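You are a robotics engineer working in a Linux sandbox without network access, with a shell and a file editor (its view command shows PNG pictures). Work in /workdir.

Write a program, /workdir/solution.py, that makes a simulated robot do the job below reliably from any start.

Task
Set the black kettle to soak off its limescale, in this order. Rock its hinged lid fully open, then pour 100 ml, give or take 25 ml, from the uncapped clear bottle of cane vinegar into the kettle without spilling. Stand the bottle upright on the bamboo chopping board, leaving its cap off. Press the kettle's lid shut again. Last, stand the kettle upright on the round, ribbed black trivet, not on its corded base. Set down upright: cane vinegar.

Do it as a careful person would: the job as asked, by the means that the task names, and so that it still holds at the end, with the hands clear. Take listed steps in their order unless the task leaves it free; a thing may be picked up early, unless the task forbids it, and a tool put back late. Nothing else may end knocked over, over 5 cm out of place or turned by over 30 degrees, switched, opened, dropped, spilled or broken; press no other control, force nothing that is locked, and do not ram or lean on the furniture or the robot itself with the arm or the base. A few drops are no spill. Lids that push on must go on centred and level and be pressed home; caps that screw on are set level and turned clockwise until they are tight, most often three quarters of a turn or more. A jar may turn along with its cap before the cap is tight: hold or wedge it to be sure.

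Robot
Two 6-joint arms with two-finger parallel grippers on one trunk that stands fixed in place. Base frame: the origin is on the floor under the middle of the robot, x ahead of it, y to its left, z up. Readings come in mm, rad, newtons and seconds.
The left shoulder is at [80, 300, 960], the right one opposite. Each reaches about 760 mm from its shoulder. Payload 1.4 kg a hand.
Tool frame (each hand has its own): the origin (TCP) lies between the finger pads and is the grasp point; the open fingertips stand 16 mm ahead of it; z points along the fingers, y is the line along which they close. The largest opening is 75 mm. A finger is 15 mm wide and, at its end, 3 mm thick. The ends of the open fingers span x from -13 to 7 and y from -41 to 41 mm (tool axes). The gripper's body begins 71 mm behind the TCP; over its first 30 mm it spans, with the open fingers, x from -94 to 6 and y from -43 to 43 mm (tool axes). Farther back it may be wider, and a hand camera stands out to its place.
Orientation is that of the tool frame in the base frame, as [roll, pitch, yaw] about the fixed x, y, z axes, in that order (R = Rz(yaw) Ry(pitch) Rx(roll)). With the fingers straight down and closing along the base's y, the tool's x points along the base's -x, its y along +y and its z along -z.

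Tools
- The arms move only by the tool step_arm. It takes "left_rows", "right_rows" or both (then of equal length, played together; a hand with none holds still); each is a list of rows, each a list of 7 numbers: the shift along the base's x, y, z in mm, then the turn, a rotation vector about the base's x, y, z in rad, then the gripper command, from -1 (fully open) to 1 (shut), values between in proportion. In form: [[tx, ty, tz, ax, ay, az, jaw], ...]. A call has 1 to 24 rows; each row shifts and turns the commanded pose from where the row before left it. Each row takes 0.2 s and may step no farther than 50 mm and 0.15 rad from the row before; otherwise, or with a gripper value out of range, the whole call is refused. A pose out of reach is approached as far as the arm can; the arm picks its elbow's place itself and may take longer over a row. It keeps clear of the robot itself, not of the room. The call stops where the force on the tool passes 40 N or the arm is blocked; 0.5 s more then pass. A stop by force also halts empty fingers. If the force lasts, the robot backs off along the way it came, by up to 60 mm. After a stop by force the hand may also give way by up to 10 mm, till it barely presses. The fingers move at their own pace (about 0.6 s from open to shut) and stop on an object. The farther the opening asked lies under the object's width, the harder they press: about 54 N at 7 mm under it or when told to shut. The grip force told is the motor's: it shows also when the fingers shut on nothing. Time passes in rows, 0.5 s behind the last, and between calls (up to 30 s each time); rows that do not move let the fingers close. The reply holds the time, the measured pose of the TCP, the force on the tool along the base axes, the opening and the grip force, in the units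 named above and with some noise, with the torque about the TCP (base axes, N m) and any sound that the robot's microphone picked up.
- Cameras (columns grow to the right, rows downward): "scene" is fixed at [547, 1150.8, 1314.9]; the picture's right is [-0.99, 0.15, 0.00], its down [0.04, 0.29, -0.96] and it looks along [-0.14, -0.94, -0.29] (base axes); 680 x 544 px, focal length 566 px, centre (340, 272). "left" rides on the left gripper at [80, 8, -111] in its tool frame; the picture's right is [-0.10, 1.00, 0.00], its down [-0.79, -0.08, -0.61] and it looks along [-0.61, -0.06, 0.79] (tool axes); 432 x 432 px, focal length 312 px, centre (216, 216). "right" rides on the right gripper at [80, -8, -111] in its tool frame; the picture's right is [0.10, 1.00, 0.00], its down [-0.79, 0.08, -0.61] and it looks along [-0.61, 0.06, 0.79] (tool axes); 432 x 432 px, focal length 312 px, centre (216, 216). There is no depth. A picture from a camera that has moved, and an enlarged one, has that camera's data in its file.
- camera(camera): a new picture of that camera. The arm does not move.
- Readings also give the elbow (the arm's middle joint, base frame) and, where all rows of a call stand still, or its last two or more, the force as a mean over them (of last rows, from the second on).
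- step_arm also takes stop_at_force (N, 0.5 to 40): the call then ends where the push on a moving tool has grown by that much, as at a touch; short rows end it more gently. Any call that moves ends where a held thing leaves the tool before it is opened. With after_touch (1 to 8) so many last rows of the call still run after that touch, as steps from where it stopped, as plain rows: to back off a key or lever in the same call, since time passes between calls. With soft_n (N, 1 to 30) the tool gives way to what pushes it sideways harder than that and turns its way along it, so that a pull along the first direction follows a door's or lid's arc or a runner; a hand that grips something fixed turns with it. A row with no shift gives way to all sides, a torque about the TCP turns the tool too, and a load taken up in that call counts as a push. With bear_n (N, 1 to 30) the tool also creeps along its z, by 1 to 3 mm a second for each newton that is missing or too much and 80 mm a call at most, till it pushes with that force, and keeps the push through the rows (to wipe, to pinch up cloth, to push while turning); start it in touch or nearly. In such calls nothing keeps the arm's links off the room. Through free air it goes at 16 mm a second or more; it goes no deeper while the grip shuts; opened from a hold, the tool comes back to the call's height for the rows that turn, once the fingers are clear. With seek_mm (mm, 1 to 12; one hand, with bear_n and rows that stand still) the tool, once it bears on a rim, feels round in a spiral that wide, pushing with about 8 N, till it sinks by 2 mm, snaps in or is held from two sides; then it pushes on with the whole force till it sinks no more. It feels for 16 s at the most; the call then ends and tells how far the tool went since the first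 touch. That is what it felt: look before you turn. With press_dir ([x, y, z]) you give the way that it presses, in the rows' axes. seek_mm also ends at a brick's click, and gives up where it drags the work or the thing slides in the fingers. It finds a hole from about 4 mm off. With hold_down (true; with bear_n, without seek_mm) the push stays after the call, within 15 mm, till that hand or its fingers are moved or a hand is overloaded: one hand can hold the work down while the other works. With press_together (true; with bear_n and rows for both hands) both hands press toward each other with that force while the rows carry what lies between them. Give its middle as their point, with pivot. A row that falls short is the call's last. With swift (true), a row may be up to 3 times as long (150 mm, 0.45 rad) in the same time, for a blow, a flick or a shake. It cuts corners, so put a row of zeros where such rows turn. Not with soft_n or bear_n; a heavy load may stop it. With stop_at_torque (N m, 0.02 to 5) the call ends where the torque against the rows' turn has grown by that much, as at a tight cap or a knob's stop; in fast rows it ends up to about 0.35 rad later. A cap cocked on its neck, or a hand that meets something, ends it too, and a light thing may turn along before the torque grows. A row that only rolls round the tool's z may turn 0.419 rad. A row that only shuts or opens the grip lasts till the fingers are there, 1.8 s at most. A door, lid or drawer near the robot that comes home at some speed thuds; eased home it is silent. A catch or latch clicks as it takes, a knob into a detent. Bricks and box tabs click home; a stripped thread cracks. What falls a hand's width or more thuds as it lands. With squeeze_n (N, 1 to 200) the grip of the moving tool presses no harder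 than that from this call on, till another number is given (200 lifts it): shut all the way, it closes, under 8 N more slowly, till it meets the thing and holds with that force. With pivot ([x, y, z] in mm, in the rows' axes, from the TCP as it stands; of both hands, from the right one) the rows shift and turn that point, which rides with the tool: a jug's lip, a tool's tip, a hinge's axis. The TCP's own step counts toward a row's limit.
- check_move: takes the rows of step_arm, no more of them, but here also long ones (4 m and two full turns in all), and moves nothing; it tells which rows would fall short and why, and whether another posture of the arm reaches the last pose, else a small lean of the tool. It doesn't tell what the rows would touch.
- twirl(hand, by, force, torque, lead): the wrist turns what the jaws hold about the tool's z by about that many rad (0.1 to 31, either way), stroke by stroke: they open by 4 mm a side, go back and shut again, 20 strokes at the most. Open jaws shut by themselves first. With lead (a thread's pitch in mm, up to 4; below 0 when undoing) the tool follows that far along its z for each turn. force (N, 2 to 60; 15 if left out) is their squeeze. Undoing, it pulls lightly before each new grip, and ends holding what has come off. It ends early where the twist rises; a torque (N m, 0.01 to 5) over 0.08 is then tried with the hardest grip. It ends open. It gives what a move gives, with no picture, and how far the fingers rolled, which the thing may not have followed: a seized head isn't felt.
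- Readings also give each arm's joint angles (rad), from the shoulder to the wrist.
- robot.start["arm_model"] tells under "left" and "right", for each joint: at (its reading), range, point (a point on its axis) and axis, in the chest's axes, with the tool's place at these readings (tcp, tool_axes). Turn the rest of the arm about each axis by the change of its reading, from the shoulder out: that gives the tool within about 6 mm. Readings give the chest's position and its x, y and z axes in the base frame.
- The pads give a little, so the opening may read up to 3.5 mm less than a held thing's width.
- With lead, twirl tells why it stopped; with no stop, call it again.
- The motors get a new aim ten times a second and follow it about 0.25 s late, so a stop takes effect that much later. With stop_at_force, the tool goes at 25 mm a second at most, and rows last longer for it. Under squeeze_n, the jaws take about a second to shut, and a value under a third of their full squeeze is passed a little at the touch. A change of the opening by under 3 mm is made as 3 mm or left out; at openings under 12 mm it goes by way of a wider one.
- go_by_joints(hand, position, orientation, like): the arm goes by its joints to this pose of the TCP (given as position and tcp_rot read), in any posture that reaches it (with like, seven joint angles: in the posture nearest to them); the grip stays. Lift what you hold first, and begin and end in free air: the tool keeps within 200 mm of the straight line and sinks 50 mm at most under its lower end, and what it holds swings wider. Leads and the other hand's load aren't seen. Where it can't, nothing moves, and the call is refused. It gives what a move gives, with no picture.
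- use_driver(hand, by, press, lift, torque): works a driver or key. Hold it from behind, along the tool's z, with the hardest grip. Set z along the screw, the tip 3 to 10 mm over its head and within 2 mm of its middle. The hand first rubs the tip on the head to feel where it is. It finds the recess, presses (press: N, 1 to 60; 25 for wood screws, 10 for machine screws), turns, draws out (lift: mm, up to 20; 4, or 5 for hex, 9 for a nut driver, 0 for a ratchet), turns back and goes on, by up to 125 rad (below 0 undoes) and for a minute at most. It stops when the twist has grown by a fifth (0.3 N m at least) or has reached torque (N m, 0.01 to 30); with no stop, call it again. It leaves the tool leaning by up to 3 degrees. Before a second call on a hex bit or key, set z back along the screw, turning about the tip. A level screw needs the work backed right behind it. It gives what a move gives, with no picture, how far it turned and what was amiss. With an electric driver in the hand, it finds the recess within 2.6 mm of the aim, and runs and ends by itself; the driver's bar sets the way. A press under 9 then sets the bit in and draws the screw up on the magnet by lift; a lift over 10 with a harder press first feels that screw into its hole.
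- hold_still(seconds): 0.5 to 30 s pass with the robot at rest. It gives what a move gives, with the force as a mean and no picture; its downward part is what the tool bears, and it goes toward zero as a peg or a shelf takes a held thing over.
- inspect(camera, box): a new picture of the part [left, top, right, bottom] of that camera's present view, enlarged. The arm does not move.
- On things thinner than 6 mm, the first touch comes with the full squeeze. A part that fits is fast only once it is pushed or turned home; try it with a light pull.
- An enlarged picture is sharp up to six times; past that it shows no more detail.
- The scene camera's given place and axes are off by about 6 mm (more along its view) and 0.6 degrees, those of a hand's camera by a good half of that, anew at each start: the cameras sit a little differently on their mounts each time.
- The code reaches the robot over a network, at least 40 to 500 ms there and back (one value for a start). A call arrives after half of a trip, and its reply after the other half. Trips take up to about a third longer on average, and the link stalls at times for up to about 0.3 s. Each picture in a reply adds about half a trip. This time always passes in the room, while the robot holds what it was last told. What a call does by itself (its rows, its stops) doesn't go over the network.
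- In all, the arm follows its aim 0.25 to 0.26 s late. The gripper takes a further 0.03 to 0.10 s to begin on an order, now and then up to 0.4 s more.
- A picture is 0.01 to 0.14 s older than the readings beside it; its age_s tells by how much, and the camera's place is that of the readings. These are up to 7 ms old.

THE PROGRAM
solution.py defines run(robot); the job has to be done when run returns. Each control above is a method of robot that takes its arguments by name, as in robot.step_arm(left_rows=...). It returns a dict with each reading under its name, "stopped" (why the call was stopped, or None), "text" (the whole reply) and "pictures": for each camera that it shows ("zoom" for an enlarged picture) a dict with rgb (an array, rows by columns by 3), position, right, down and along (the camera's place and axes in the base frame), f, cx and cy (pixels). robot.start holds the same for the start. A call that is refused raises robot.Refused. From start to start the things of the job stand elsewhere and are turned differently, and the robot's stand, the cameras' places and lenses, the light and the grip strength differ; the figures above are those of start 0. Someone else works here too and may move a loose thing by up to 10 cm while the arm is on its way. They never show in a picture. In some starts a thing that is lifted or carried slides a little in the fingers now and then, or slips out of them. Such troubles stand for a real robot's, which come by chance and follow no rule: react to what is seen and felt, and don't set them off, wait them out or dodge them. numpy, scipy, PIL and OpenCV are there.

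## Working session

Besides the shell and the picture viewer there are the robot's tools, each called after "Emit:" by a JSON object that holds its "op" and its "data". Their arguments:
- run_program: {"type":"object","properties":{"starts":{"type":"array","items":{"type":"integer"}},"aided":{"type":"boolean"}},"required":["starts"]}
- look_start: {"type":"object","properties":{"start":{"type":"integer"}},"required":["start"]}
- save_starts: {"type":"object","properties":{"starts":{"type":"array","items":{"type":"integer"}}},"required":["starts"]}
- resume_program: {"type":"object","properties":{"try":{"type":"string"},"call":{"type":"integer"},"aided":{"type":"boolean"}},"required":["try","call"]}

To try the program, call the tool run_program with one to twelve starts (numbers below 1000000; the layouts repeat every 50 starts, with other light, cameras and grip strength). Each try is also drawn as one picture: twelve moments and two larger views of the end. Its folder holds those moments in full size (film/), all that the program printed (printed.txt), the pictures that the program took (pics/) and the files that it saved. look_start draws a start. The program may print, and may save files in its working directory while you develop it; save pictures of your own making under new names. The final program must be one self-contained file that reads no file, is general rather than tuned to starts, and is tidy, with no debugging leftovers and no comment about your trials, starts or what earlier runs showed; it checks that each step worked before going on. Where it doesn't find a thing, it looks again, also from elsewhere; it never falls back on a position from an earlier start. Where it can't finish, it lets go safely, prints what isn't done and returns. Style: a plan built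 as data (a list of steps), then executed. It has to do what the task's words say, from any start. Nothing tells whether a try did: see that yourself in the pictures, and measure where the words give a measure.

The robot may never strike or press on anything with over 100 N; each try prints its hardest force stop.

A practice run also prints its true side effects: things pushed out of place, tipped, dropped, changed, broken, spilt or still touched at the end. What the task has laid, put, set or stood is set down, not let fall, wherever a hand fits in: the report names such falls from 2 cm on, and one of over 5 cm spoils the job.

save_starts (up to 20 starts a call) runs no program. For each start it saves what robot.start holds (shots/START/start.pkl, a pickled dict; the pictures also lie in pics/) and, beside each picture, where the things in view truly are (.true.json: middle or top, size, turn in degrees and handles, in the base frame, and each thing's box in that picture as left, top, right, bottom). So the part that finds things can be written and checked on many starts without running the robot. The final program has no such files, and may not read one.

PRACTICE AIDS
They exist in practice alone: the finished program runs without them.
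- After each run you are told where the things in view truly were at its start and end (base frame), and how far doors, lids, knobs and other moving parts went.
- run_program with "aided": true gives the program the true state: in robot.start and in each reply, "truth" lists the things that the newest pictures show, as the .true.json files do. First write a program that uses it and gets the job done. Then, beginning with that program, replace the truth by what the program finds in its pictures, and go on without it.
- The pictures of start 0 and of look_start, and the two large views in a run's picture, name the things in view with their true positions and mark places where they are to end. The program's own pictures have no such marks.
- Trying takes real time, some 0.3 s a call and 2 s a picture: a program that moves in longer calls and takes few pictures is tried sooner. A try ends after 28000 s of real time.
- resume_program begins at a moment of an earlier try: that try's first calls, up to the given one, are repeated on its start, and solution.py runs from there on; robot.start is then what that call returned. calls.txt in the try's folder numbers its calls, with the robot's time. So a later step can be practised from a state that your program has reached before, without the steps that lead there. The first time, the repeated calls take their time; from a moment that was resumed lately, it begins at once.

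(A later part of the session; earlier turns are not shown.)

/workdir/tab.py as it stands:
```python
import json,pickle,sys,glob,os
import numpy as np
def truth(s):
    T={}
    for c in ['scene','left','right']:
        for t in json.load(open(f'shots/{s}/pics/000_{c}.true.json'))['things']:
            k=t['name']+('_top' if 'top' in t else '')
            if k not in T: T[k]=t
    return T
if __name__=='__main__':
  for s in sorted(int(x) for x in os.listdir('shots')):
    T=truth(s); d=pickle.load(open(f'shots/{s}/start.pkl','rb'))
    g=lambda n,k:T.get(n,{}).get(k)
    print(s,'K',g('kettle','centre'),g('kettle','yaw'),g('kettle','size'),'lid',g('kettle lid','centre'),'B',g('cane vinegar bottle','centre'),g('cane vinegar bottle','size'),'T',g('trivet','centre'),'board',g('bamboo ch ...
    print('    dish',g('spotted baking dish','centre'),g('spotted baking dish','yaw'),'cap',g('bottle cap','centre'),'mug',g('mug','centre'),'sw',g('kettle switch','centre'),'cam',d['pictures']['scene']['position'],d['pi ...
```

View /workdir/v/a.png

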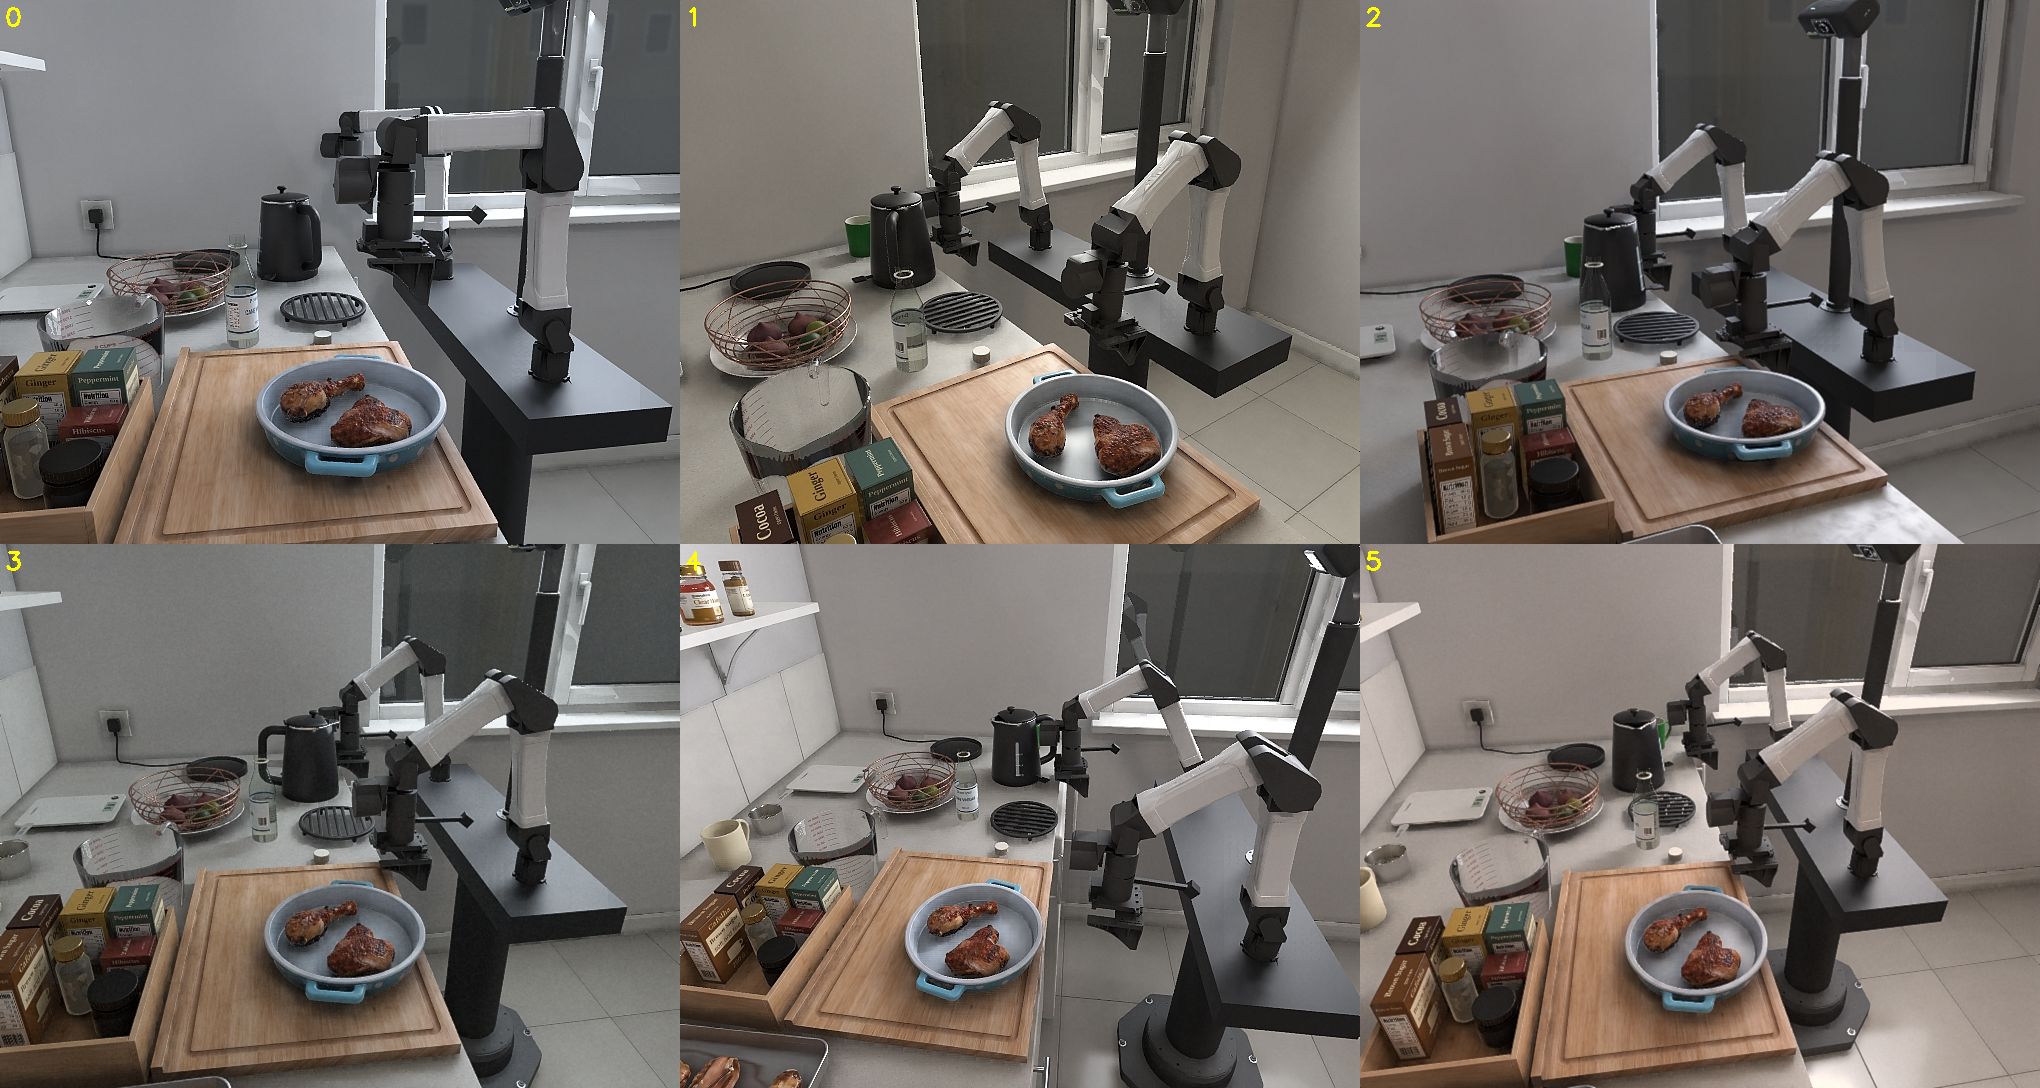

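View /workdir/v/b.png

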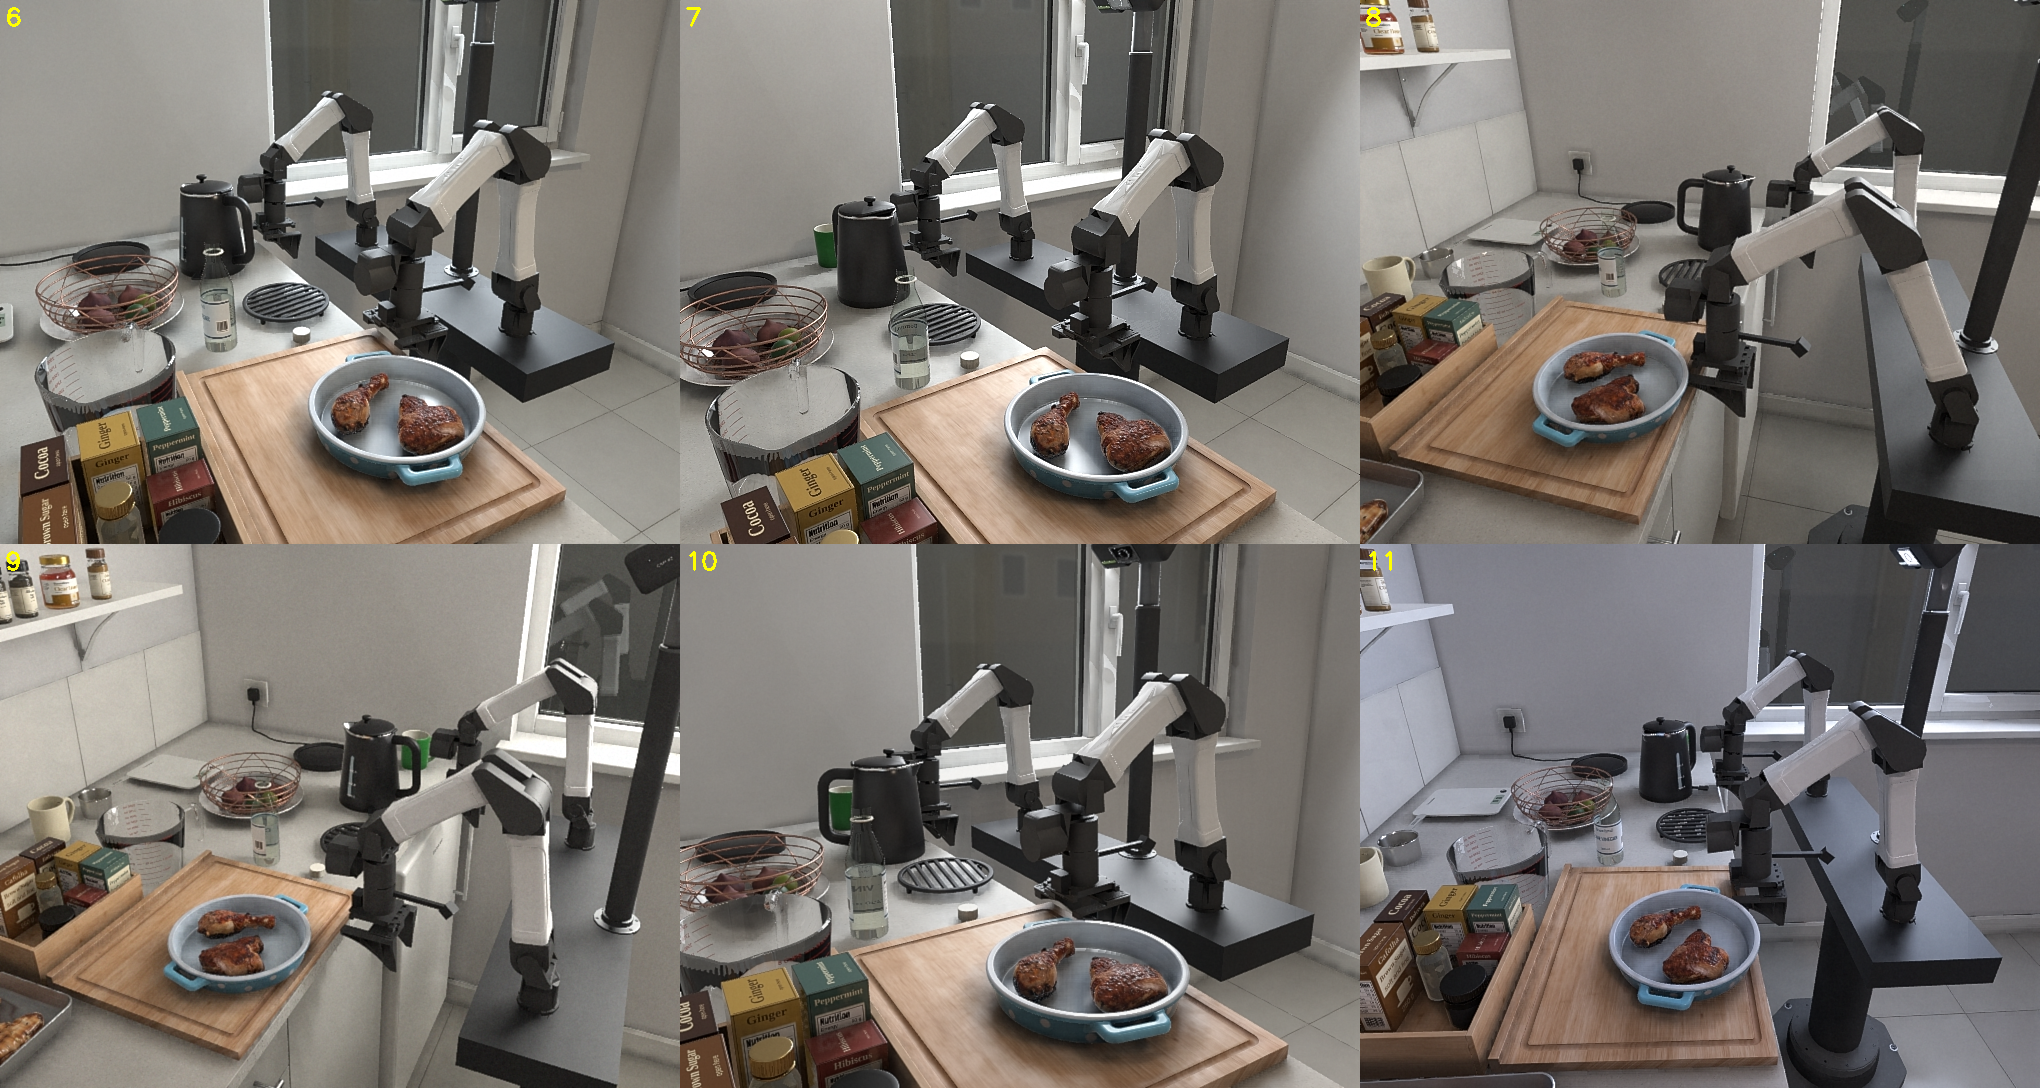

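```bash
cd /workdir; python3 -c "
from tab import *
for s in [2,13,3]:
    T=truth(s)
    for k,v in T.items():
        if s==2 or k not in truth(2) or 'kettle' in k: print(s,k,v)
"
cat > kc.py <<'E'
from tab import *
import cv2
from PIL import Image
ims=[]
for s in [3,8,10,13,9,4,6,1]:
    T={t['name']:t for t in json.load(open(f'shots/{s}/pics/000_scene.true.json'))['things']}
    im=pickle.load(open(f'shots/{s}/start.pkl','rb'))['pictures']['scene']['rgb']
    b=T['kettle']['box']; cx=(b[0]+b[2])//2; cy=(b[1]+b[3])//2-5
    c=im[cy-65:cy+65,cx-65:cx+65]
    c=(255*(c/255.)**0.6).astype(np.uint8)
    ims.append(cv2.resize(c,(390,390),interpolation=cv2.INTER_CUBIC))
Image.fromarray(np.vstack([np.hstack(ims[:4]),np.hstack(ims[4:])])).save('v/k.png')
E
python3 kc.py
```

```text
2 kettle lid {'name': 'kettle lid', 'centre': [487.0, -148.0, 1099.0], 'handles': [[494.0, -134.0, 1122.0]], 'moves': 'turns', 'axis': [0.88, -0.47, 0.0], 'pivot': [459.0, -199.0, 1099.0], 'now': -0.0, 'shut_open': [0.0, 82.0], 'box': [224, 208, 276, 227]}
2 cane vinegar bottle {'name': 'cane vinegar bottle', 'centre': [614.0, 156.0, 1001.0], 'size': [58.0, 58.0, 203.0], 'yaw': 85.0, 'tilt': 0, 'foot_top_z': [900.0, 1103.0], 'box': [220, 254, 253, 361]}
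2 kettle {'name': 'kettle', 'centre': [473.0, -173.0, 998.0], 'size': [219.0, 156.0, 196.0], 'yaw': -118.0, 'tilt': 0, 'foot_top_z': [900.0, 1096.0], 'handles': [[429.0, -255.0, 1013.0]], 'box': [219, 221, 286, 313]}
2 chopping board_top {'name': 'chopping board', 'top': [560.0, 520.0, 918.0], 'size': [400.0, 300.0], 'yaw': -90.0}
2 trivet_top {'name': 'trivet', 'top': [466.0, 86.0, 918.0], 'size': [122.0, 122.0], 'yaw': 170.0}
2 kettle switch {'name': 'kettle switch', 'centre': [377.0, -148.0, 922.0], 'handles': [[372.0, -148.0, 926.0]], 'moves': 'turns', 'axis': [0.03, -1.0, 0.0], 'pivot': [416.0, -147.0, 922.0], 'now': -0.0, 'shut_open': [0.0, 14.0], 'box': [286, 284, 304, 290]}
2 bottle cap {'name': 'bottle cap', 'centre': [500.0, 240.0, 909.0], 'size': [33.0, 33.0, 18.0], 'yaw': -90.0, 'tilt': 0, 'foot_top_z': [900.0, 918.0], 'box': [300, 351, 317, 366]}
2 mug {'name': 'mug', 'centre': [480.0, -410.0, 947.0], 'size': [116.0, 78.0, 95.0], 'yaw': -150.0, 'tilt': 0, 'foot_top_z': [900.0, 995.0], 'handles': [[434.0, -437.0, 955.0]], 'box': [204, 236, 223, 278]}
2 trivet {'name': 'trivet', 'centre': [466.0, 86.0, 909.0], 'size': [180.0, 180.0, 18.0], 'yaw': 170.0, 'tilt': 0, 'foot_top_z': [900.0, 918.0], 'box': [253, 311, 339, 346]}
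2 spotted baking dish {'name': 'spotted baking dish', 'centre': [500.0, 550.0, 939.0], 'size': [284.0, 244.0, 41.0], 'yaw': -105.0, 'tilt': 0, 'foot_top_z': [918.0, 959.0], 'handles': [[466.0, 418.0, 946.0], [534.0, 682.0, 946.0]], 'box': [303, 367, 465, 462]}
2 browned chicken drumstick {'name': 'browned chicken drumstick', 'centre': [530.0, 514.0, 947.0], 'size': [101.0, 123.0, 44.0], 'yaw': -90.0, 'tilt': 0, 'foot_top_z': [925.0, 969.0], 'box': [323, 382, 383, 430]}
2 bamboo chopping board {'name': 'bamboo chopping board', 'centre': [565.0, 519.0, 914.0], 'size': [460.0, 372.0, 29.0], 'yaw': -92.0, 'tilt': 0, 'foot_top_z': [900.0, 928.0], 'box': [187, 354, 528, 544]}
2 browned chicken thigh {'name': 'browned chicken thigh', 'centre': [484.0, 590.0, 946.0], 'size': [117.0, 105.0, 43.0], 'yaw': -90.0, 'tilt': 0, 'foot_top_z': [925.0, 967.0], 'box': [381, 399, 443, 439]}
2 crockery cupboard door {'name': 'crockery cupboard door', 'centre': [405.0, 337.0, 510.0], 'handles': [[359.0, 141.0, 746.0]], 'moves': 'turns', 'axis': [0.0, 0.0, -1.0], 'pivot': [396.0, 580.0, 509.0], 'now': 0.0, 'shut_open': [0.0, 94.0]}
2 kettle base {'name': 'kettle base', 'centre': [749.0, -337.0, 911.0], 'size': [179.0, 179.0, 23.0], 'yaw': 180.0, 'tilt': 0, 'foot_top_z': [900.0, 923.0], 'box': [87, 274, 165, 305]}
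13 kettle lid {'name': 'kettle lid', 'centre': [405.0, -137.0, 1099.0], 'handles': [[389.0, -139.0, 1122.0]], 'moves': 'turns', 'axis': [-0.06, 1.0, 0.0], 'pivot': [463.0, -134.0, 1099.0], 'now': -0.0, 'shut_open': [0.0, 82.0], 'box': [295, 170, 337, 189]}
13 kettle {'name': 'kettle', 'centre': [433.0, -136.0, 998.0], 'size': [219.0, 156.0, 196.0], 'yaw': 4.0, 'tilt': 0, 'foot_top_z': [900.0, 1096.0], 'handles': [[527.0, -130.0, 1013.0]], 'box': [271, 176, 347, 257]}
13 kettle switch {'name': 'kettle switch', 'centre': [463.0, -231.0, 922.0], 'handles': [[466.0, -235.0, 926.0]], 'moves': 'turns', 'axis': [0.83, 0.55, 0.0], 'pivot': [442.0, -198.0, 922.0], 'now': -0.0, 'shut_open': [0.0, 14.0]}
13 kettle base {'name': 'kettle base', 'centre': [699.0, -337.0, 911.0], 'size': [179.0, 179.0, 23.0], 'yaw': 180.0, 'tilt': 0, 'foot_top_z': [900.0, 923.0], 'box': [192, 208, 250, 236]}
13 red onion {'name': 'red onion', 'centre': [704.0, -30.0, 934.0], 'size': [58.0, 58.0, 52.0], 'yaw': -92.0, 'tilt': 12, 'foot_top_z': [900.0, 967.0], 'box': [201, 252, 224, 270]}
13 lime {'name': 'lime', 'centre': [687.0, 17.0, 930.0], 'size': [43.0, 43.0, 43.0], 'yaw': -92.0, 'tilt': 32, 'foot_top_z': [898.0, 961.0], 'box': [211, 262, 227, 278]}
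13 copper wire basket {'name': 'copper wire basket', 'centre': [743.0, 6.0, 950.0], 'size': [253.0, 247.0, 91.0], 'yaw': -90.0, 'tilt': 0, 'foot_top_z': [905.0, 996.0], 'box': [139, 226, 244, 292]}
3 kettle lid {'name': 'kettle lid', 'centre': [490.0, -139.0, 1099.0], 'handles': [[474.0, -140.0, 1122.0]], 'moves': 'turns', 'axis': [-0.03, 1.0, 0.0], 'pivot': [548.0, -138.0, 1099.0], 'now': -0.0, 'shut_open': [0.0, 82.0], 'box': [283, 166, 328, 184]}
3 kettle {'name': 'kettle', 'centre': [518.0, -139.0, 998.0], 'size': [219.0, 156.0, 196.0], 'yaw': 2.0, 'tilt': 0, 'foot_top_z': [900.0, 1096.0], 'handles': [[612.0, -136.0, 1013.0]], 'box': [258, 174, 340, 259]}
3 kettle base {'name': 'kettle base', 'centre': [749.0, -337.0, 911.0], 'size': [179.0, 179.0, 23.0], 'yaw': 180.0, 'tilt': 0, 'foot_top_z': [900.0, 923.0], 'box': [186, 212, 248, 239]}
```

View /workdir/v/k.png

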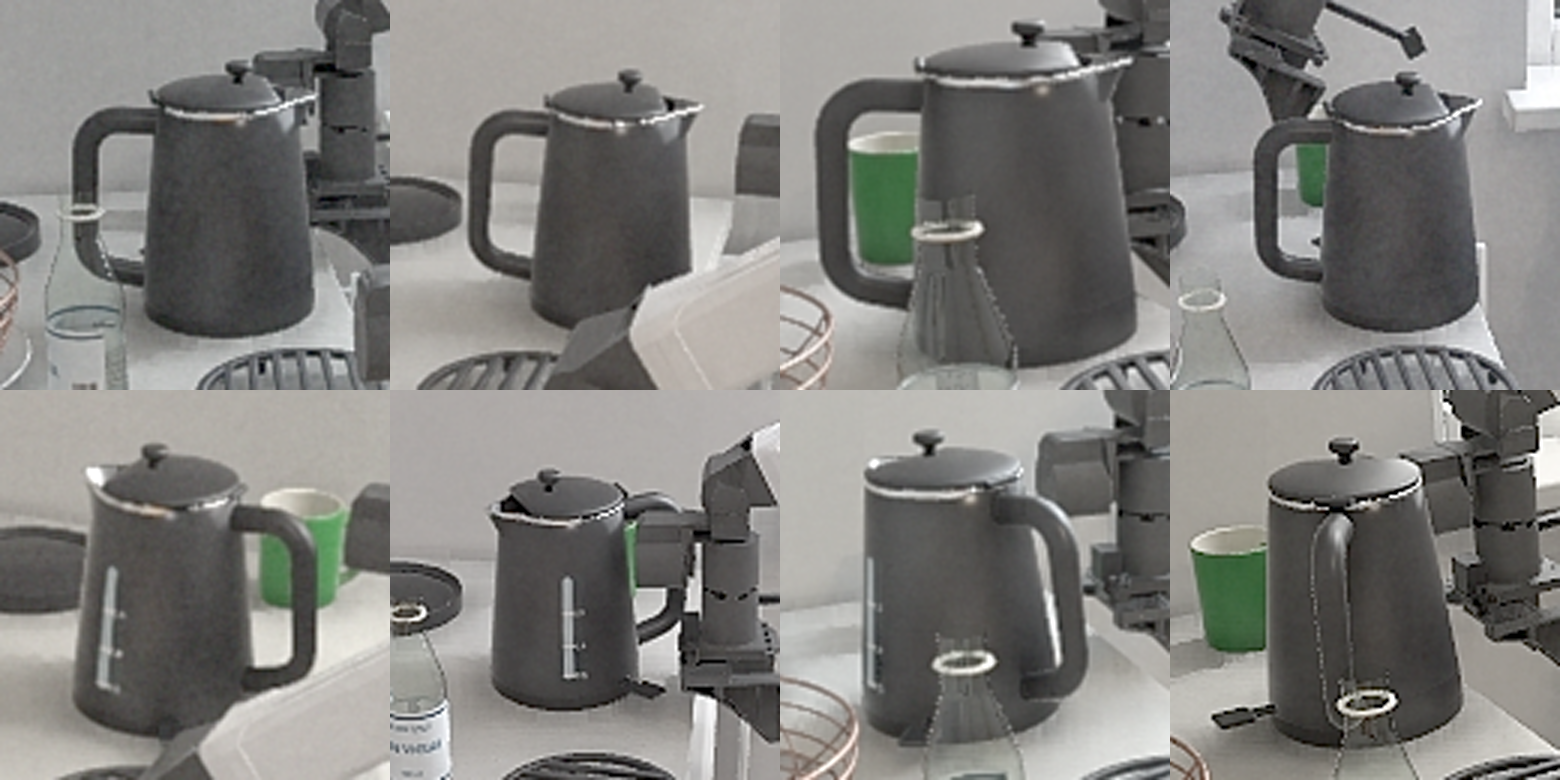

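```bash
cd /workdir; cat > kin.py <<'E'
import numpy as np,pickle
from scipy.spatial.transform import Rotation as Rot
def rv(v): return Rot.from_rotvec(v).as_matrix()
def rpy(r): return Rot.from_euler('xyz',r).as_matrix()
def zero_model(d,hand):
    m=d['arm_model'][hand]; idx=[0,1,3,4,5,6]
    P=np.array(m['point'])[idx]+np.array(d['chest position']); A=np.array(m['axis'])[idx]; q=np.array(m['at'])[idx]
    A/=np.linalg.norm(A,axis=1)[:,None]
    tcp=np.array(m['tcp'])+np.array(d['chest position']); R=np.array(m['tool_axes']).T
    tgt=np.array([0,0,np.pi/2,0,np.pi/2,0])
    for i in range(6):
        M=rv(A[i]*(tgt[i]-q[i]))
        P[i+1:]=(P[i+1:]-P[i])@M.T+P[i]; A[i+1:]=A[i+1:]@M.T; tcp=M@(tcp-P[i])+P[i]; R=M@R
    return P,A,tcp,R
if __name__=='__main__':
    np.set_printoptions(precision=3,suppress=True)
    for s in [0,1,13]:
        d=pickle.load(open(f'shots/{s}/start.pkl','rb'))
        for h in ['left','right']:
            P,A,t,R=zero_model(d,h); print(s,h); print(np.hstack([P,A])); print(t); print(R)
            Rt=rpy(d[h+'_tcp_rot']); c=d['pictures'][h]
            print('cam',Rt.T@(c['position']-d[h+'_position']),Rt.T@c['right'],Rt.T@c['down'],Rt.T@c['along'])
E
python3 kin.py
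```

```text
0 left
[[  60.     300.     919.       0.       0.      -1.   ]
 [  80.     300.019  959.9     -0.       1.       0.   ]
 [  79.985  299.947 1223.902   -0.       1.       0.   ]
 [ 324.968  300.012 1283.849   -0.       1.       0.   ]
 [ 398.952  300.049 1323.394    0.       0.       1.   ]
 [ 434.27   300.022 1283.918   -1.       0.       0.   ]]
[ 565.183  299.986 1239.834]
[[-0.  0.  1.]
 [-0.  1. -0.]
 [-1. -0. -0.]]
cam [  80.475    8.598 -110.711] [-0.096  0.995 -0.   ] [-0.786 -0.076 -0.613] [-0.61  -0.059  0.79 ]
0 right
[[  60.    -300.     919.       0.       0.       1.   ]
 [  79.961 -300.006  959.9      0.       1.       0.   ]
 [  79.996 -299.978 1223.875    0.       1.      -0.   ]
 [ 325.006 -299.999 1283.939    0.       1.      -0.   ]
 [ 398.978 -299.992 1323.4      0.      -0.      -1.   ]
 [ 434.309 -300.024 1283.979    1.      -0.       0.   ]]
[ 565.317 -300.023 1239.984]
[[ 0.  0.  1.]
 [-0.  1. -0.]
 [-1. -0.  0.]]
cam [  81.298   -7.764 -110.662] [ 0.098  0.995 -0.   ] [-0.787  0.077 -0.612] [-0.609  0.06   0.791]
1 left
[[  60.1    299.9    919.       0.       0.      -1.   ]
 [  80.1    299.919  959.9      0.       1.       0.   ]
 [  80.044  299.829 1223.93     0.       1.      -0.   ]
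 [ 325.041  299.82  1283.932    0.       1.      -0.   ]
 [ 399.003  299.846 1323.457   -0.      -0.       1.   ]
 [ 434.351  299.881 1284.042   -1.       0.      -0.   ]]
[ 565.373  299.85  1240.049]
[[ 0.  0.  1.]
 [-0.  1. -0.]
 [-1. -0.  0.]]
cam [  80.762    8.208 -110.955] [-0.097  0.995  0.001] [-0.787 -0.077 -0.612] [-0.609 -0.06   0.791]
1 right
[[  60.1   -300.1    919.       0.       0.       1.   ]
 [  80.1   -300.113  959.9     -0.       1.       0.   ]
 [  80.128 -300.056 1223.935   -0.       1.       0.   ]
 [ 325.082 -300.039 1283.932   -0.       1.       0.   ]
 [ 399.118 -300.063 1323.494    0.       0.      -1.   ]
 [ 434.385 -300.096 1283.984    1.       0.       0.   ]]
[ 565.431 -300.12  1240.01 ]
[[ 0. -0.  1.]
 [-0.  1.  0.]
 [-1. -0.  0.]]
cam [  81.446   -8.26  -110.257] [0.097 0.995 0.002] [-0.787  0.078 -0.612] [-0.609  0.058  0.791]
13 left
[[  60.1    299.7    919.2      0.       0.      -1.   ]
 [  80.142  299.665  960.1      0.       1.       0.   ]
 [  80.096  299.679 1224.07     0.       1.       0.   ]
 [ 325.09   299.695 1284.044    0.       1.       0.   ]
 [ 399.005  299.743 1323.567    0.      -0.       1.   ]
 [ 434.393  299.675 1284.055   -1.      -0.       0.   ]]
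[ 565.378  299.697 1240.008]
[[-0.  0.  1.]
 [ 0.  1.  0.]
 [-1.  0. -0.]]
cam [  79.982    7.486 -111.267] [-0.1    0.995 -0.   ] [-0.787 -0.079 -0.612] [-0.609 -0.061  0.791]
13 right
[[  60.1   -300.3    919.2      0.       0.       1.   ]
 [  80.1   -300.27   960.1     -0.       1.       0.   ]
 [  80.073 -300.302 1224.144   -0.       1.      -0.   ]
 [ 325.088 -300.256 1284.077   -0.       1.       0.   ]
 [ 399.015 -300.301 1323.582    0.      -0.      -1.   ]
 [ 434.38  -300.318 1284.097    1.      -0.       0.   ]]
[ 565.345 -300.25  1240.053]
[[ 0.  0.  1.]
 [-0.  1. -0.]
 [-1. -0.  0.]]
cam [  79.489   -7.773 -109.605] [ 0.096  0.995 -0.001] [-0.788  0.075 -0.611] [-0.608  0.059  0.792]
```

```bash
cd /workdir; mkdir -p src; cat > src/kin.py <<'E'
import numpy as np
import cv2
from scipy.spatial.transform import Rotation

X, Y, Z = np.eye(3)
BASE = {"left": np.array([60.0, 300.0, 960.0]), "right": np.array([60.0, -300.0, 960.0])}
UPPER, FORE, FORE_RISE, WRIST, HAND, HAND_OFFSET = 264.0, 245.0, 60.0, 74.0, 166.3, 44.0
LOW = np.array([-2.55, -1.536, 0.035, -1.536, -1.536, -2.059])
HIGH = np.array([2.55, 2.059, 3.054, 1.536, 1.536, 2.059])
TOOL_AT_REST = np.array([[0.0, 0, 1], [0, 1, 0], [-1, 0, 0]])


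def turn(vector):
    return cv2.Rodrigues(np.asarray(vector, float))[0]


def rotvec(matrix):
    return Rotation.from_matrix(matrix).as_rotvec()


def unit(v):
    return np.asarray(v, float) / np.linalg.norm(v)


def heading(angle):
    return np.array([np.cos(angle), np.sin(angle), 0.0])


def wrap(angle):
    return (angle + np.pi) % (2 * np.pi) - np.pi


def aim(yaw, pitch, roll=0.0):
    """Tool axes for fingers that point along a heading, pitched down and rolled (degrees)."""
    yaw, pitch, roll = np.radians([yaw, pitch, roll])
    return turn(Z * yaw) @ turn(Y * pitch) @ turn(X * roll) @ TOOL_AT_REST


def chain(hand, q):
    """Points on the six joint axes, the axes, and the tool's position and axes."""
    r1 = turn(Z * q[0])
    shoulder = BASE[hand] + r1 @ (20 * X)
    r2 = r1 @ turn(Y * q[1])
    elbow = shoulder + r2 @ (UPPER * Z)
    r3 = r2 @ turn(Y * (q[2] - np.pi / 2))
    wrist = elbow + r3 @ (FORE * X + FORE_RISE * Z)
    r4 = r3 @ turn(Y * q[3])
    knuckle = wrist + r4 @ (WRIST * X)
    r5 = r4 @ turn(Z * q[4])
    rot = r5 @ turn(X * q[5]) @ TOOL_AT_REST
    tcp = knuckle + rot @ (HAND_OFFSET * X + HAND * Z)
    points = np.array([BASE[hand], shoulder, elbow, wrist, knuckle, knuckle])
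    return points, np.array([Z, r1[:, 1], r1[:, 1], r1[:, 1], r4[:, 2], r5[:, 0]]), tcp, rot


def forward(hand, q):
    return chain(hand, q)[2:]


def inverse(hand, tcp, rot):
    """Joint angles for a tool pose, and the least room that is left to a limit (rad; below 0: out of reach)."""
    knuckle = tcp - rot @ (HAND_OFFSET * X + HAND * Z) - BASE[hand]
    q0 = np.arctan2(knuckle[1], knuckle[0])
    r1 = turn(Z * q0)
    local = r1.T @ rot
    q4 = np.arcsin(np.clip(local[1, 2], -1, 1))
    slope = np.arctan2(-local[2, 2], local[0, 2])
    out = np.hypot(knuckle[0], knuckle[1]) - 20 - WRIST * np.cos(slope)
    up = knuckle[2] + WRIST * np.sin(slope)
    fore, span = np.hypot(FORE, FORE_RISE), np.hypot(out, up)
    bend = np.arccos(np.clip((span ** 2 - UPPER ** 2 - fore ** 2) / (2 * UPPER * fore), -1, 1))
    q1 = np.arctan2(out, up) - np.arctan2(fore * np.sin(bend), UPPER + fore * np.cos(bend))
    q2 = bend + np.arctan2(FORE_RISE, FORE)
    q3 = wrap(slope - (q1 + q2 - np.pi / 2))
    rest = (turn(Y * slope) @ turn(Z * q4)).T @ local @ TOOL_AT_REST.T
    q = np.array([q0, q1, q2, q3, q4, np.arctan2(rest[2, 1], rest[1, 1])])
    stretch = (UPPER + fore - 6 - span) / 100
    return q, min((q - LOW).min(), (HIGH - q).min(), stretch)
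E
cat > src/dev.py <<'E'

import pickle
class Dev:
    def __init__(s, robot):
        s.robot = robot; s.last = robot.start; s.log = []; s.n = 0
        s.cmd = {h: s.pose(h) for h in BASE}; s.jaw = {h: -1.0 for h in BASE}
        s.keep('start', {}, robot.start)
    def keep(s, name, kw, r):
        s.log.append((name, kw, {k: v for k, v in r.items()}, dict(s.cmd)))
    def save(s):
        out = []
        for name, kw, r, cmd in s.log:
            r = dict(r); r['pictures'] = {c: {k: (cv2.imencode('.png', v)[1] if k == 'rgb' else v) for k, v in p.items()} for c, p in (r.get('pictures') or {}).items()}
            out.append((name, kw, r, cmd))
        pickle.dump(out, open('log.pkl', 'wb'))
    def call(s, name, **kw):
        r = getattr(s.robot, name)(**kw); s.n += 1
        if 'left_position' in r: s.last = r
        s.keep(name, kw, r)
        return r
    def pose(s, h):
        return np.array(s.last[h + '_position']), Rotation.from_euler('xyz', s.last[h + '_tcp_rot']).as_matrix()
    def say(s, h, tag=''):
        p, R = s.pose(h); cp, cR = s.cmd[h]; r = s.last
        print(s.n, tag, 't', r['t'], 'p', p.round(1), 'err', (p - cp).round(1), np.degrees(rotvec(R @ cR.T)).round(1), 'F', r[h + '_force'], 'T', r[h + '_torque'], 'gap', r[h + '_finger_gap'], r[h + '_grip_force'], r['stopped'], r.get('sound', ''))
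    def play(s, h, poses, jaw=None, mm=45, rad=0.14, **kw):
        if jaw is not None: s.jaw[h] = jaw
        rows = []; p, R = s.cmd[h]
        for p1, R1 in poses:
            d = p1 - p; w = rotvec(R1 @ R.T); n = max(1, int(np.ceil(max(np.linalg.norm(d) / mm, np.linalg.norm(w) / rad))))
            rows += [[*map(float, d / n), *map(float, w / n), s.jaw[h]]] * n; p, R = p1, R1
        s.cmd[h] = (p, R)
        for i in range(0, len(rows), 24):
            r = s.call('step_arm', **{h + '_rows': rows[i:i + 24]}, **kw)
            if r['stopped']:
                s.say(h, 'STOP'); s.cmd[h] = s.pose(h); break
        return r
    def line(s, h, p, R=None, **kw):
        return s.play(h, [(np.array(p, float), s.cmd[h][1] if R is None else R)], **kw)
    def joint(s, h, p, R, **kw):
        q0, _ = inverse(h, *s.cmd[h]); q1, m = inverse(h, np.array(p, float), R)
        if m < 0: print('unreachable', p, m, q1)
        n = int(np.ceil(max(np.abs(q1 - q0).max() / 0.09, 1)))
        return s.play(h, [forward(h, q0 + (q1 - q0) * t) for t in np.linspace(0, 1, n + 1)[1:]], **kw)
    def grip(s, h, jaw, **kw):
        return s.play(h, [s.cmd[h]], jaw=jaw, **kw)
    def truth(s):
        T = {}
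        for _, _, r, _ in s.log:
            t = r.get('truth')
            if t:
                for x in (t['things'] if isinstance(t, dict) else t): T[x['name'] + ('_top' if 'top' in x else '')] = x
        return T
def run(robot):
    np.set_printoptions(precision=2, suppress=True, linewidth=200)
    d = Dev(robot)
    try: main(d)
    finally: d.save()
E
cat > t1.py <<'E'
exec(open('src/kin.py').read())
import pickle
np.set_printoptions(precision=3,suppress=True,linewidth=200)
for s in [0,1,13]:
    d=pickle.load(open(f'shots/{s}/start.pkl','rb'))
    for h in BASE:
        p=np.array(d[h+'_position']);R=Rotation.from_euler('xyz',d[h+'_tcp_rot']).as_matrix()
        q,m=inverse(h,p,R); print(h,q,m,d[h+'_joint angles'],forward(h,q)[0]-p)
print('pitch range reachable, radial approach, by distance from base and z')
for z in [1000,1070,1120,1200,1250,1300]:
    print(z,end=' ')
    for r in [250,300,350,400,450,500,550,600,650,700]:
        ok=[pt for pt in range(-30,120,2) if inverse('right',np.array([60+r,-300,z]),aim(0,pt))[1]>0.03]
        print(r,(min(ok),max(ok)) if ok else None,end=' ')
    print()
E
python3 t1.py
```

```text
left [-0.007  0.084  1.526  1.531  0.009  0.004] 0.004606176774414994 [0.005, 0.082, 0.0, 1.527, 1.531, 1.58, -0.003] [0. 0. 0.]
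right [-0.632  0.023  1.585  1.529 -0.01  -0.629] 0.006912396268893506 [-0.632, 0.024, 0.0, 1.583, 1.529, 1.581, -0.628] [-0.  0.  0.]
left [-0.006  0.133  2.052  0.97  -0.009  0.004] 0.5659481069482122 [0.005, 0.133, 0.0, 2.053, 0.969, 1.562, -0.003] [-0.  0.  0.]
right [-0.005  0.14   2.064  0.933 -0.007 -0.004] 0.6030473714457334 [-0.003, 0.138, 0.0, 2.065, 0.932, 1.578, -0.003] [0. 0. 0.]
left [ 0.631  0.023  1.585  1.528 -0.005  0.626] 0.007635826918805488 [-0.632, 0.023, 0.0, 1.585, 1.529, 1.566, -0.627] [0. 0. 0.]
right [ 0.004  0.367  1.198  1.074  0.004 -0.004] 0.4620031805398992 [0.003, 0.368, 0.0, 1.196, 1.075, 1.566, -0.005] [-0.  0.  0.]
pitch range reachable, radial approach, by distance from base and z
1000 250 (2, 96) 300 (0, 92) 350 (-10, 88) 400 (-10, 82) 450 (-10, 76) 500 (-12, 66) 550 (-16, 56) 600 (-20, 46) 650 (-26, 34) 700 (-30, 22) 
1070 250 (-14, 78) 300 (-16, 78) 350 (-22, 74) 400 (-20, 70) 450 (-20, 64) 500 (-22, 54) 550 (-24, 46) 600 (-28, 36) 650 (-30, 26) 700 (-30, 14) 
1120 250 (-26, 66) 300 (-28, 66) 350 (-28, 66) 400 (-28, 62) 450 (-26, 54) 500 (-28, 46) 550 (-30, 38) 600 (-30, 30) 650 (-30, 20) 700 (-30, 8) 
1200 250 (-30, 48) 300 (-30, 50) 350 (-30, 50) 400 (-30, 46) 450 (-30, 38) 500 (-30, 32) 550 (-30, 24) 600 (-30, 16) 650 (-30, 6) 700 (-30, -8) 
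1250 250 (-30, 38) 300 (-30, 40) 350 (-30, 38) 400 (-30, 34) 450 (-30, 28) 500 (-30, 22) 550 (-30, 16) 600 (-30, 8) 650 (-30, -2) 700 (-30, -20) 
1300 250 (-30, 28) 300 (-30, 30) 350 (-30, 26) 400 (-30, 22) 450 (-30, 18) 500 (-30, 12) 550 (-30, 6) 600 (-30, -2) 650 (-30, -14) 700 None 
```

```bash
cd /workdir; cat > e1.py <<'E'
def main(d):
    print({k:(type(v).__name__) for k,v in d.last.items()})
    T=d.truth(); print(T.keys())
    sc=d.last['pictures']['scene']
    for h in ['right','left']:
        p,R=d.cmd[h]
        r=d.line(h,[250,p[1],p[2]]); d.say(h,'back'); print(r['text']); print(r.keys(), r['pictures'].keys())
        d.joint(h,[330,BASE[h][1],1200],aim(0,45)); d.say(h,'ready')
        r=d.line(h,d.cmd[h][0]); d.say(h,'zero')
        r=d.line(h,d.cmd[h][0]); d.say(h,'zero')
        r=d.call('hold_still',seconds=1.0); d.say(h,'hold')
        d.call('camera',camera=h)
    d.call('camera',camera='scene')
    for n in ['kettle','cane vinegar bottle']:
        b=T[n]['box']; c=np.array([b[0]+b[2],b[1]+b[3]])/2
        r=d.call('inspect',camera='scene',box=[int(c[0]-70),int(c[1]-70),int(c[0]+70),int(c[1]+70)]); print(r['text']); print({k:(v if k!='rgb' else v.shape) for k,v in r['pictures']['zoom'].items()})
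    K=np.array(T['kettle lid']['centre'])
    for off,R in [([-120,0,110],aim(0,46)),([-80,0,70],aim(0,52)),([-50,-60,140],aim(0,30,70)),([-50,60,140],aim(0,30,-70)),([-50,-30,170],aim(-20,30,100))]:
        d.joint('right',K+off,R); d.say('right','view'); d.call('camera',camera='right')
    d.joint('right',[330,-300,1200],aim(0,45))
    B=np.array(T['cane vinegar bottle']['centre'])
    yaw=np.degrees(np.arctan2(B[1]-300,B[0]-60))
    for back,z,pt in [(150,1100,65),(120,1040,50),(80,1030,35)]:
        d.joint('left',np.r_[(B-back*heading(np.radians(yaw)))[:2],z],aim(yaw,pt)); d.say('left','view'); d.call('camera',camera='left')
    d.call('camera',camera='scene')
E
cat > mk.sh <<'E'
#!/bin/bash
cat src/kin.py src/dev.py "$@" > solution.py
E
chmod +x mk.sh; ./mk.sh e1.py
```

```text
(no output)
```

Emit:
{"op": "run_program", "data": {"starts": [0], "aided": true}}

```text
start 0: the program crashed; ended at 16 s after 13 calls; force stops 0; side effects: none; picture: runs/003_start0/film.png
truly, at the start (base frame, mm): kettle lid middle [484.0, -261.0, 1099.0], turned to -0.0 degrees (shut 0.0, open 82.0); cane vinegar bottle middle [594.0, 169.0, 1001.0], turned -107.0 degrees; kettle middle [469.0, -237.0, 998.0], turned 122.0 degrees; chopping board top [510.0, 470.0, 918.0], turned -90.0 degrees; trivet top [430.0, 40.0, 918.0], turned -90.0 degrees; bottle cap middle [450.0, 190.0, 909.0], turned -90.0 degrees; mug middle [430.0, -460.0, 947.0], turned -150.0 degrees; spotted baking dish middle [450.0, 500.0, 939.0], turned -105.0 degrees; browned chicken drumstick middle [480.0, 464.0, 947.0], turned -90.0 degrees; browned chicken thigh middle [434.0, 540.0, 946.0], turned -90.0 degrees; bamboo chopping board middle [515.0, 469.0, 914.0], turned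 -92.0 degrees; trivet middle [430.0, 40.0, 909.0], turned -90.0 degrees; kettle switch middle [539.0, -166.0, 922.0], turned to -0.0 degrees (shut 0.0, open 14.0)
truly, at the end (base frame, mm): kettle lid middle [484.0, -261.0, 1099.0], turned to -0.0 degrees (shut 0.0, open 82.0); cane vinegar bottle middle [594.0, 169.0, 1001.0], turned -107.0 degrees; kettle middle [469.0, -237.0, 998.0], turned 122.0 degrees; chopping board top [510.0, 470.0, 918.0], turned -90.0 degrees; trivet top [430.0, 40.0, 918.0], turned -90.0 degrees; mug middle [430.0, -460.0, 947.0], turned -150.0 degrees; bottle cap middle [450.0, 190.0, 909.0], turned -90.0 degrees; browned chicken drumstick middle [480.0, 464.0, 947.0], turned -90.0 degrees; spotted baking dish middle [450.0, 500.0, 939.0], turned -105.0 degrees; kettle switch middle [539.0, -166.0, 922.0], turned to -0.0 degrees (shut 0.0, open 14.0); browned chicken thigh middle [434.0, 540.0, 946.0], turned -90.0 degrees; bamboo chopping board middle [515.0, 469.0, 914.0], turned -92.0 degrees; trivet middle [430.0, 40.0, 909.0], turned -90.0 degrees
truly, parts that move: kettle lid turns from 0 (shut) to 82 (open) degrees: -0 at the start, -0 to -0 on the way, -0 at the end; kettle switch turns from 0 (shut) to 14 (open) degrees: -0 at the start, -0 to -0 on the way, -0 at the end
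5, -2.0] T [-0.02, 0.04, 0.06] gap 75.1 0.0 None 
5 hold t 6.9 p [ 329.1 -302.  1196. ] err [-0.9 -2.  -4. ] [ 0.1  0.9 -0.1] F [0.1, -1.0, -1.9] T [-0.01, 0.05, 0.02] gap 75.1 0.1 None 
7 back t 8.6 p [ 252.9  300.6 1032.8] err [ 2.9  0.6 -0.5] [-0.  -0.1 -0. ] F [5.1, -0.5, 3.5] T [-0.01, 0.03, 0.04] gap 75.1 0.1 None 
t: 8.6
left_position: [252.9, 300.6, 1032.8]
left_tcp_rot: [3.133, 0.003, 3.131]
left_force: [5.1, -0.5, 3.5]
left_torque: [-0.01, 0.03, 0.04]
left_finger_gap: 75.1
left_grip_force: 0.1
left_joint angles: [0.005, -0.117, 0.0, 1.724, 1.531, 1.58, -0.005]
left_elbow: [49.0, 299.8, 1222.1]
right_position: [329.1, -302.0, 1196.1]
right_tcp_rot: [3.14, 0.771, 3.138]
right_force: [-0.3, -0.9, -1.0]
right_torque: [0.03, 0.04, 0.03]
right_finger_gap: 75.1
right_grip_force: 0.0
right_joint angles: [-0.01, -0.234, 0.0, 1.237, 1.368, 1.564, -0.005]
right_elbow: [18.8, -299.9, 1217.1]
left joints allow a turn about the tool's z of: [0.524, -0.524]
chest position: [-0.0, -0.0, 959.9]
chest axes: [[1.0, 0.0, 0.0], [0.0, 1.0, 0.0], [0.0, 0.0, 1.0]]
dict_keys(['stopped', 'text', 't', 'left_position', 'left_tcp_rot', 'left_force', 'left_torque', 'left_finger_gap', 'left_grip_force', 'left_joint angles', 'left_elbow', 'right_position', 'right_tcp_rot', 'right_force', 'right_torque', 'right_finger_gap', 'right_grip_force', 'right_joint angles', 'right_elbow', "left joints allow a turn about the tool's z of", 'chest position', 'chest axes', 'truth', 'pictures']) dict_keys([])
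8 ready t 10.6 p [ 329.4  299.  1195.8] err [-0.6 -1.  -4.2] [ 0.1  0.8 -0.2] F [1.4, 1.5, 2.0] T [-0.02, 0.07, -0.04] gap 75.1 0.1 None 
9 zero t 11.7 p [ 329.4  299.6 1196.2] err [-0.6 -0.4 -3.8] [ 0.1  0.8 -0.2] F [0.5, 0.3, -0.1] T [0.0, 0.08, 0.03] gap 75.1 0.0 None 
10 zero t 12.7 p [ 329.4  299.6 1196.2] err [-0.6 -0.4 -3.8] [ 0.1  0.8 -0.2] F [0.4, -0.1, -0.4] T [0.05, 0.02, -0.01] gap 75.1 0.0 None 
11 hold t 14.5 p [ 329.3  299.6 1196.3] err [-0.7 -0.4 -3.7] [ 0.1  0.8 -0.2] F [0.3, 0.4, 0.5] T [-0.02, 0.07, 0.0] gap 75.1 0.0 None 
Traceback (most recent call last):
  File "solution.py", line 135, in run
    try: main(d)
         ~~~~^^^
  File "solution.py", line 151, in main
    b=T[n]['box']; c=np.array([b[0]+b[2],b[1]+b[3]])/2
      ~~~~^^^^^^^
KeyError: 'box'
```

```bash
cd /workdir; ls runs/003_start0 runs/003_start0/pics; cat runs/003_start0/calls.txt | head -20; python3 - <<'E'
s=open('e1.py').read()
s=s.replace("b=T[n]['box']; c=np.array([b[0]+b[2],b[1]+b[3]])/2","v=np.array(T[n]['centre'])-sc['position']; c=np.array([sc['cx'],sc['cy']])+sc['f']*np.array([v@sc['right'],v@sc['down']])/(v@sc['along'])")
s=s.replace("; print(r['text']); print(r.keys(), r['pictures'].keys())","").replace("print(r['text']);","print(r['text'][-200:],r.keys());")
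s=s.replace("""        r=d.line(h,d.cmd[h][0]); d.say(h,'zero')
        r=d.line(h,d.cmd[h][0]); d.say(h,'zero')
        r=d.call('hold_still',seconds=1.0); d.say(h,'hold')
""","")
open('e1.py','w').write(s)
E
./mk.sh e1.py
```

```text
runs/003_start0:
calls.txt
film
film.png
log.pkl
pics
printed.txt
solution.py

runs/003_start0/pics:
000_left.json
000_left.png
000_right.json
000_right.png
000_scene.json
000_scene.png
007_right.json
007_right.png
014_left.json
014_left.png
015_scene.json
015_scene.png
1 0.9 s step_arm
2 3.1 s step_arm
3 4.1 s step_arm
4 5.1 s step_arm
5 6.9 s hold_still
6 7.2 s camera
7 8.6 s step_arm
8 10.6 s step_arm
9 11.7 s step_arm
10 12.7 s step_arm
11 14.5 s hold_still
12 14.8 s camera
13 15.3 s camera
```

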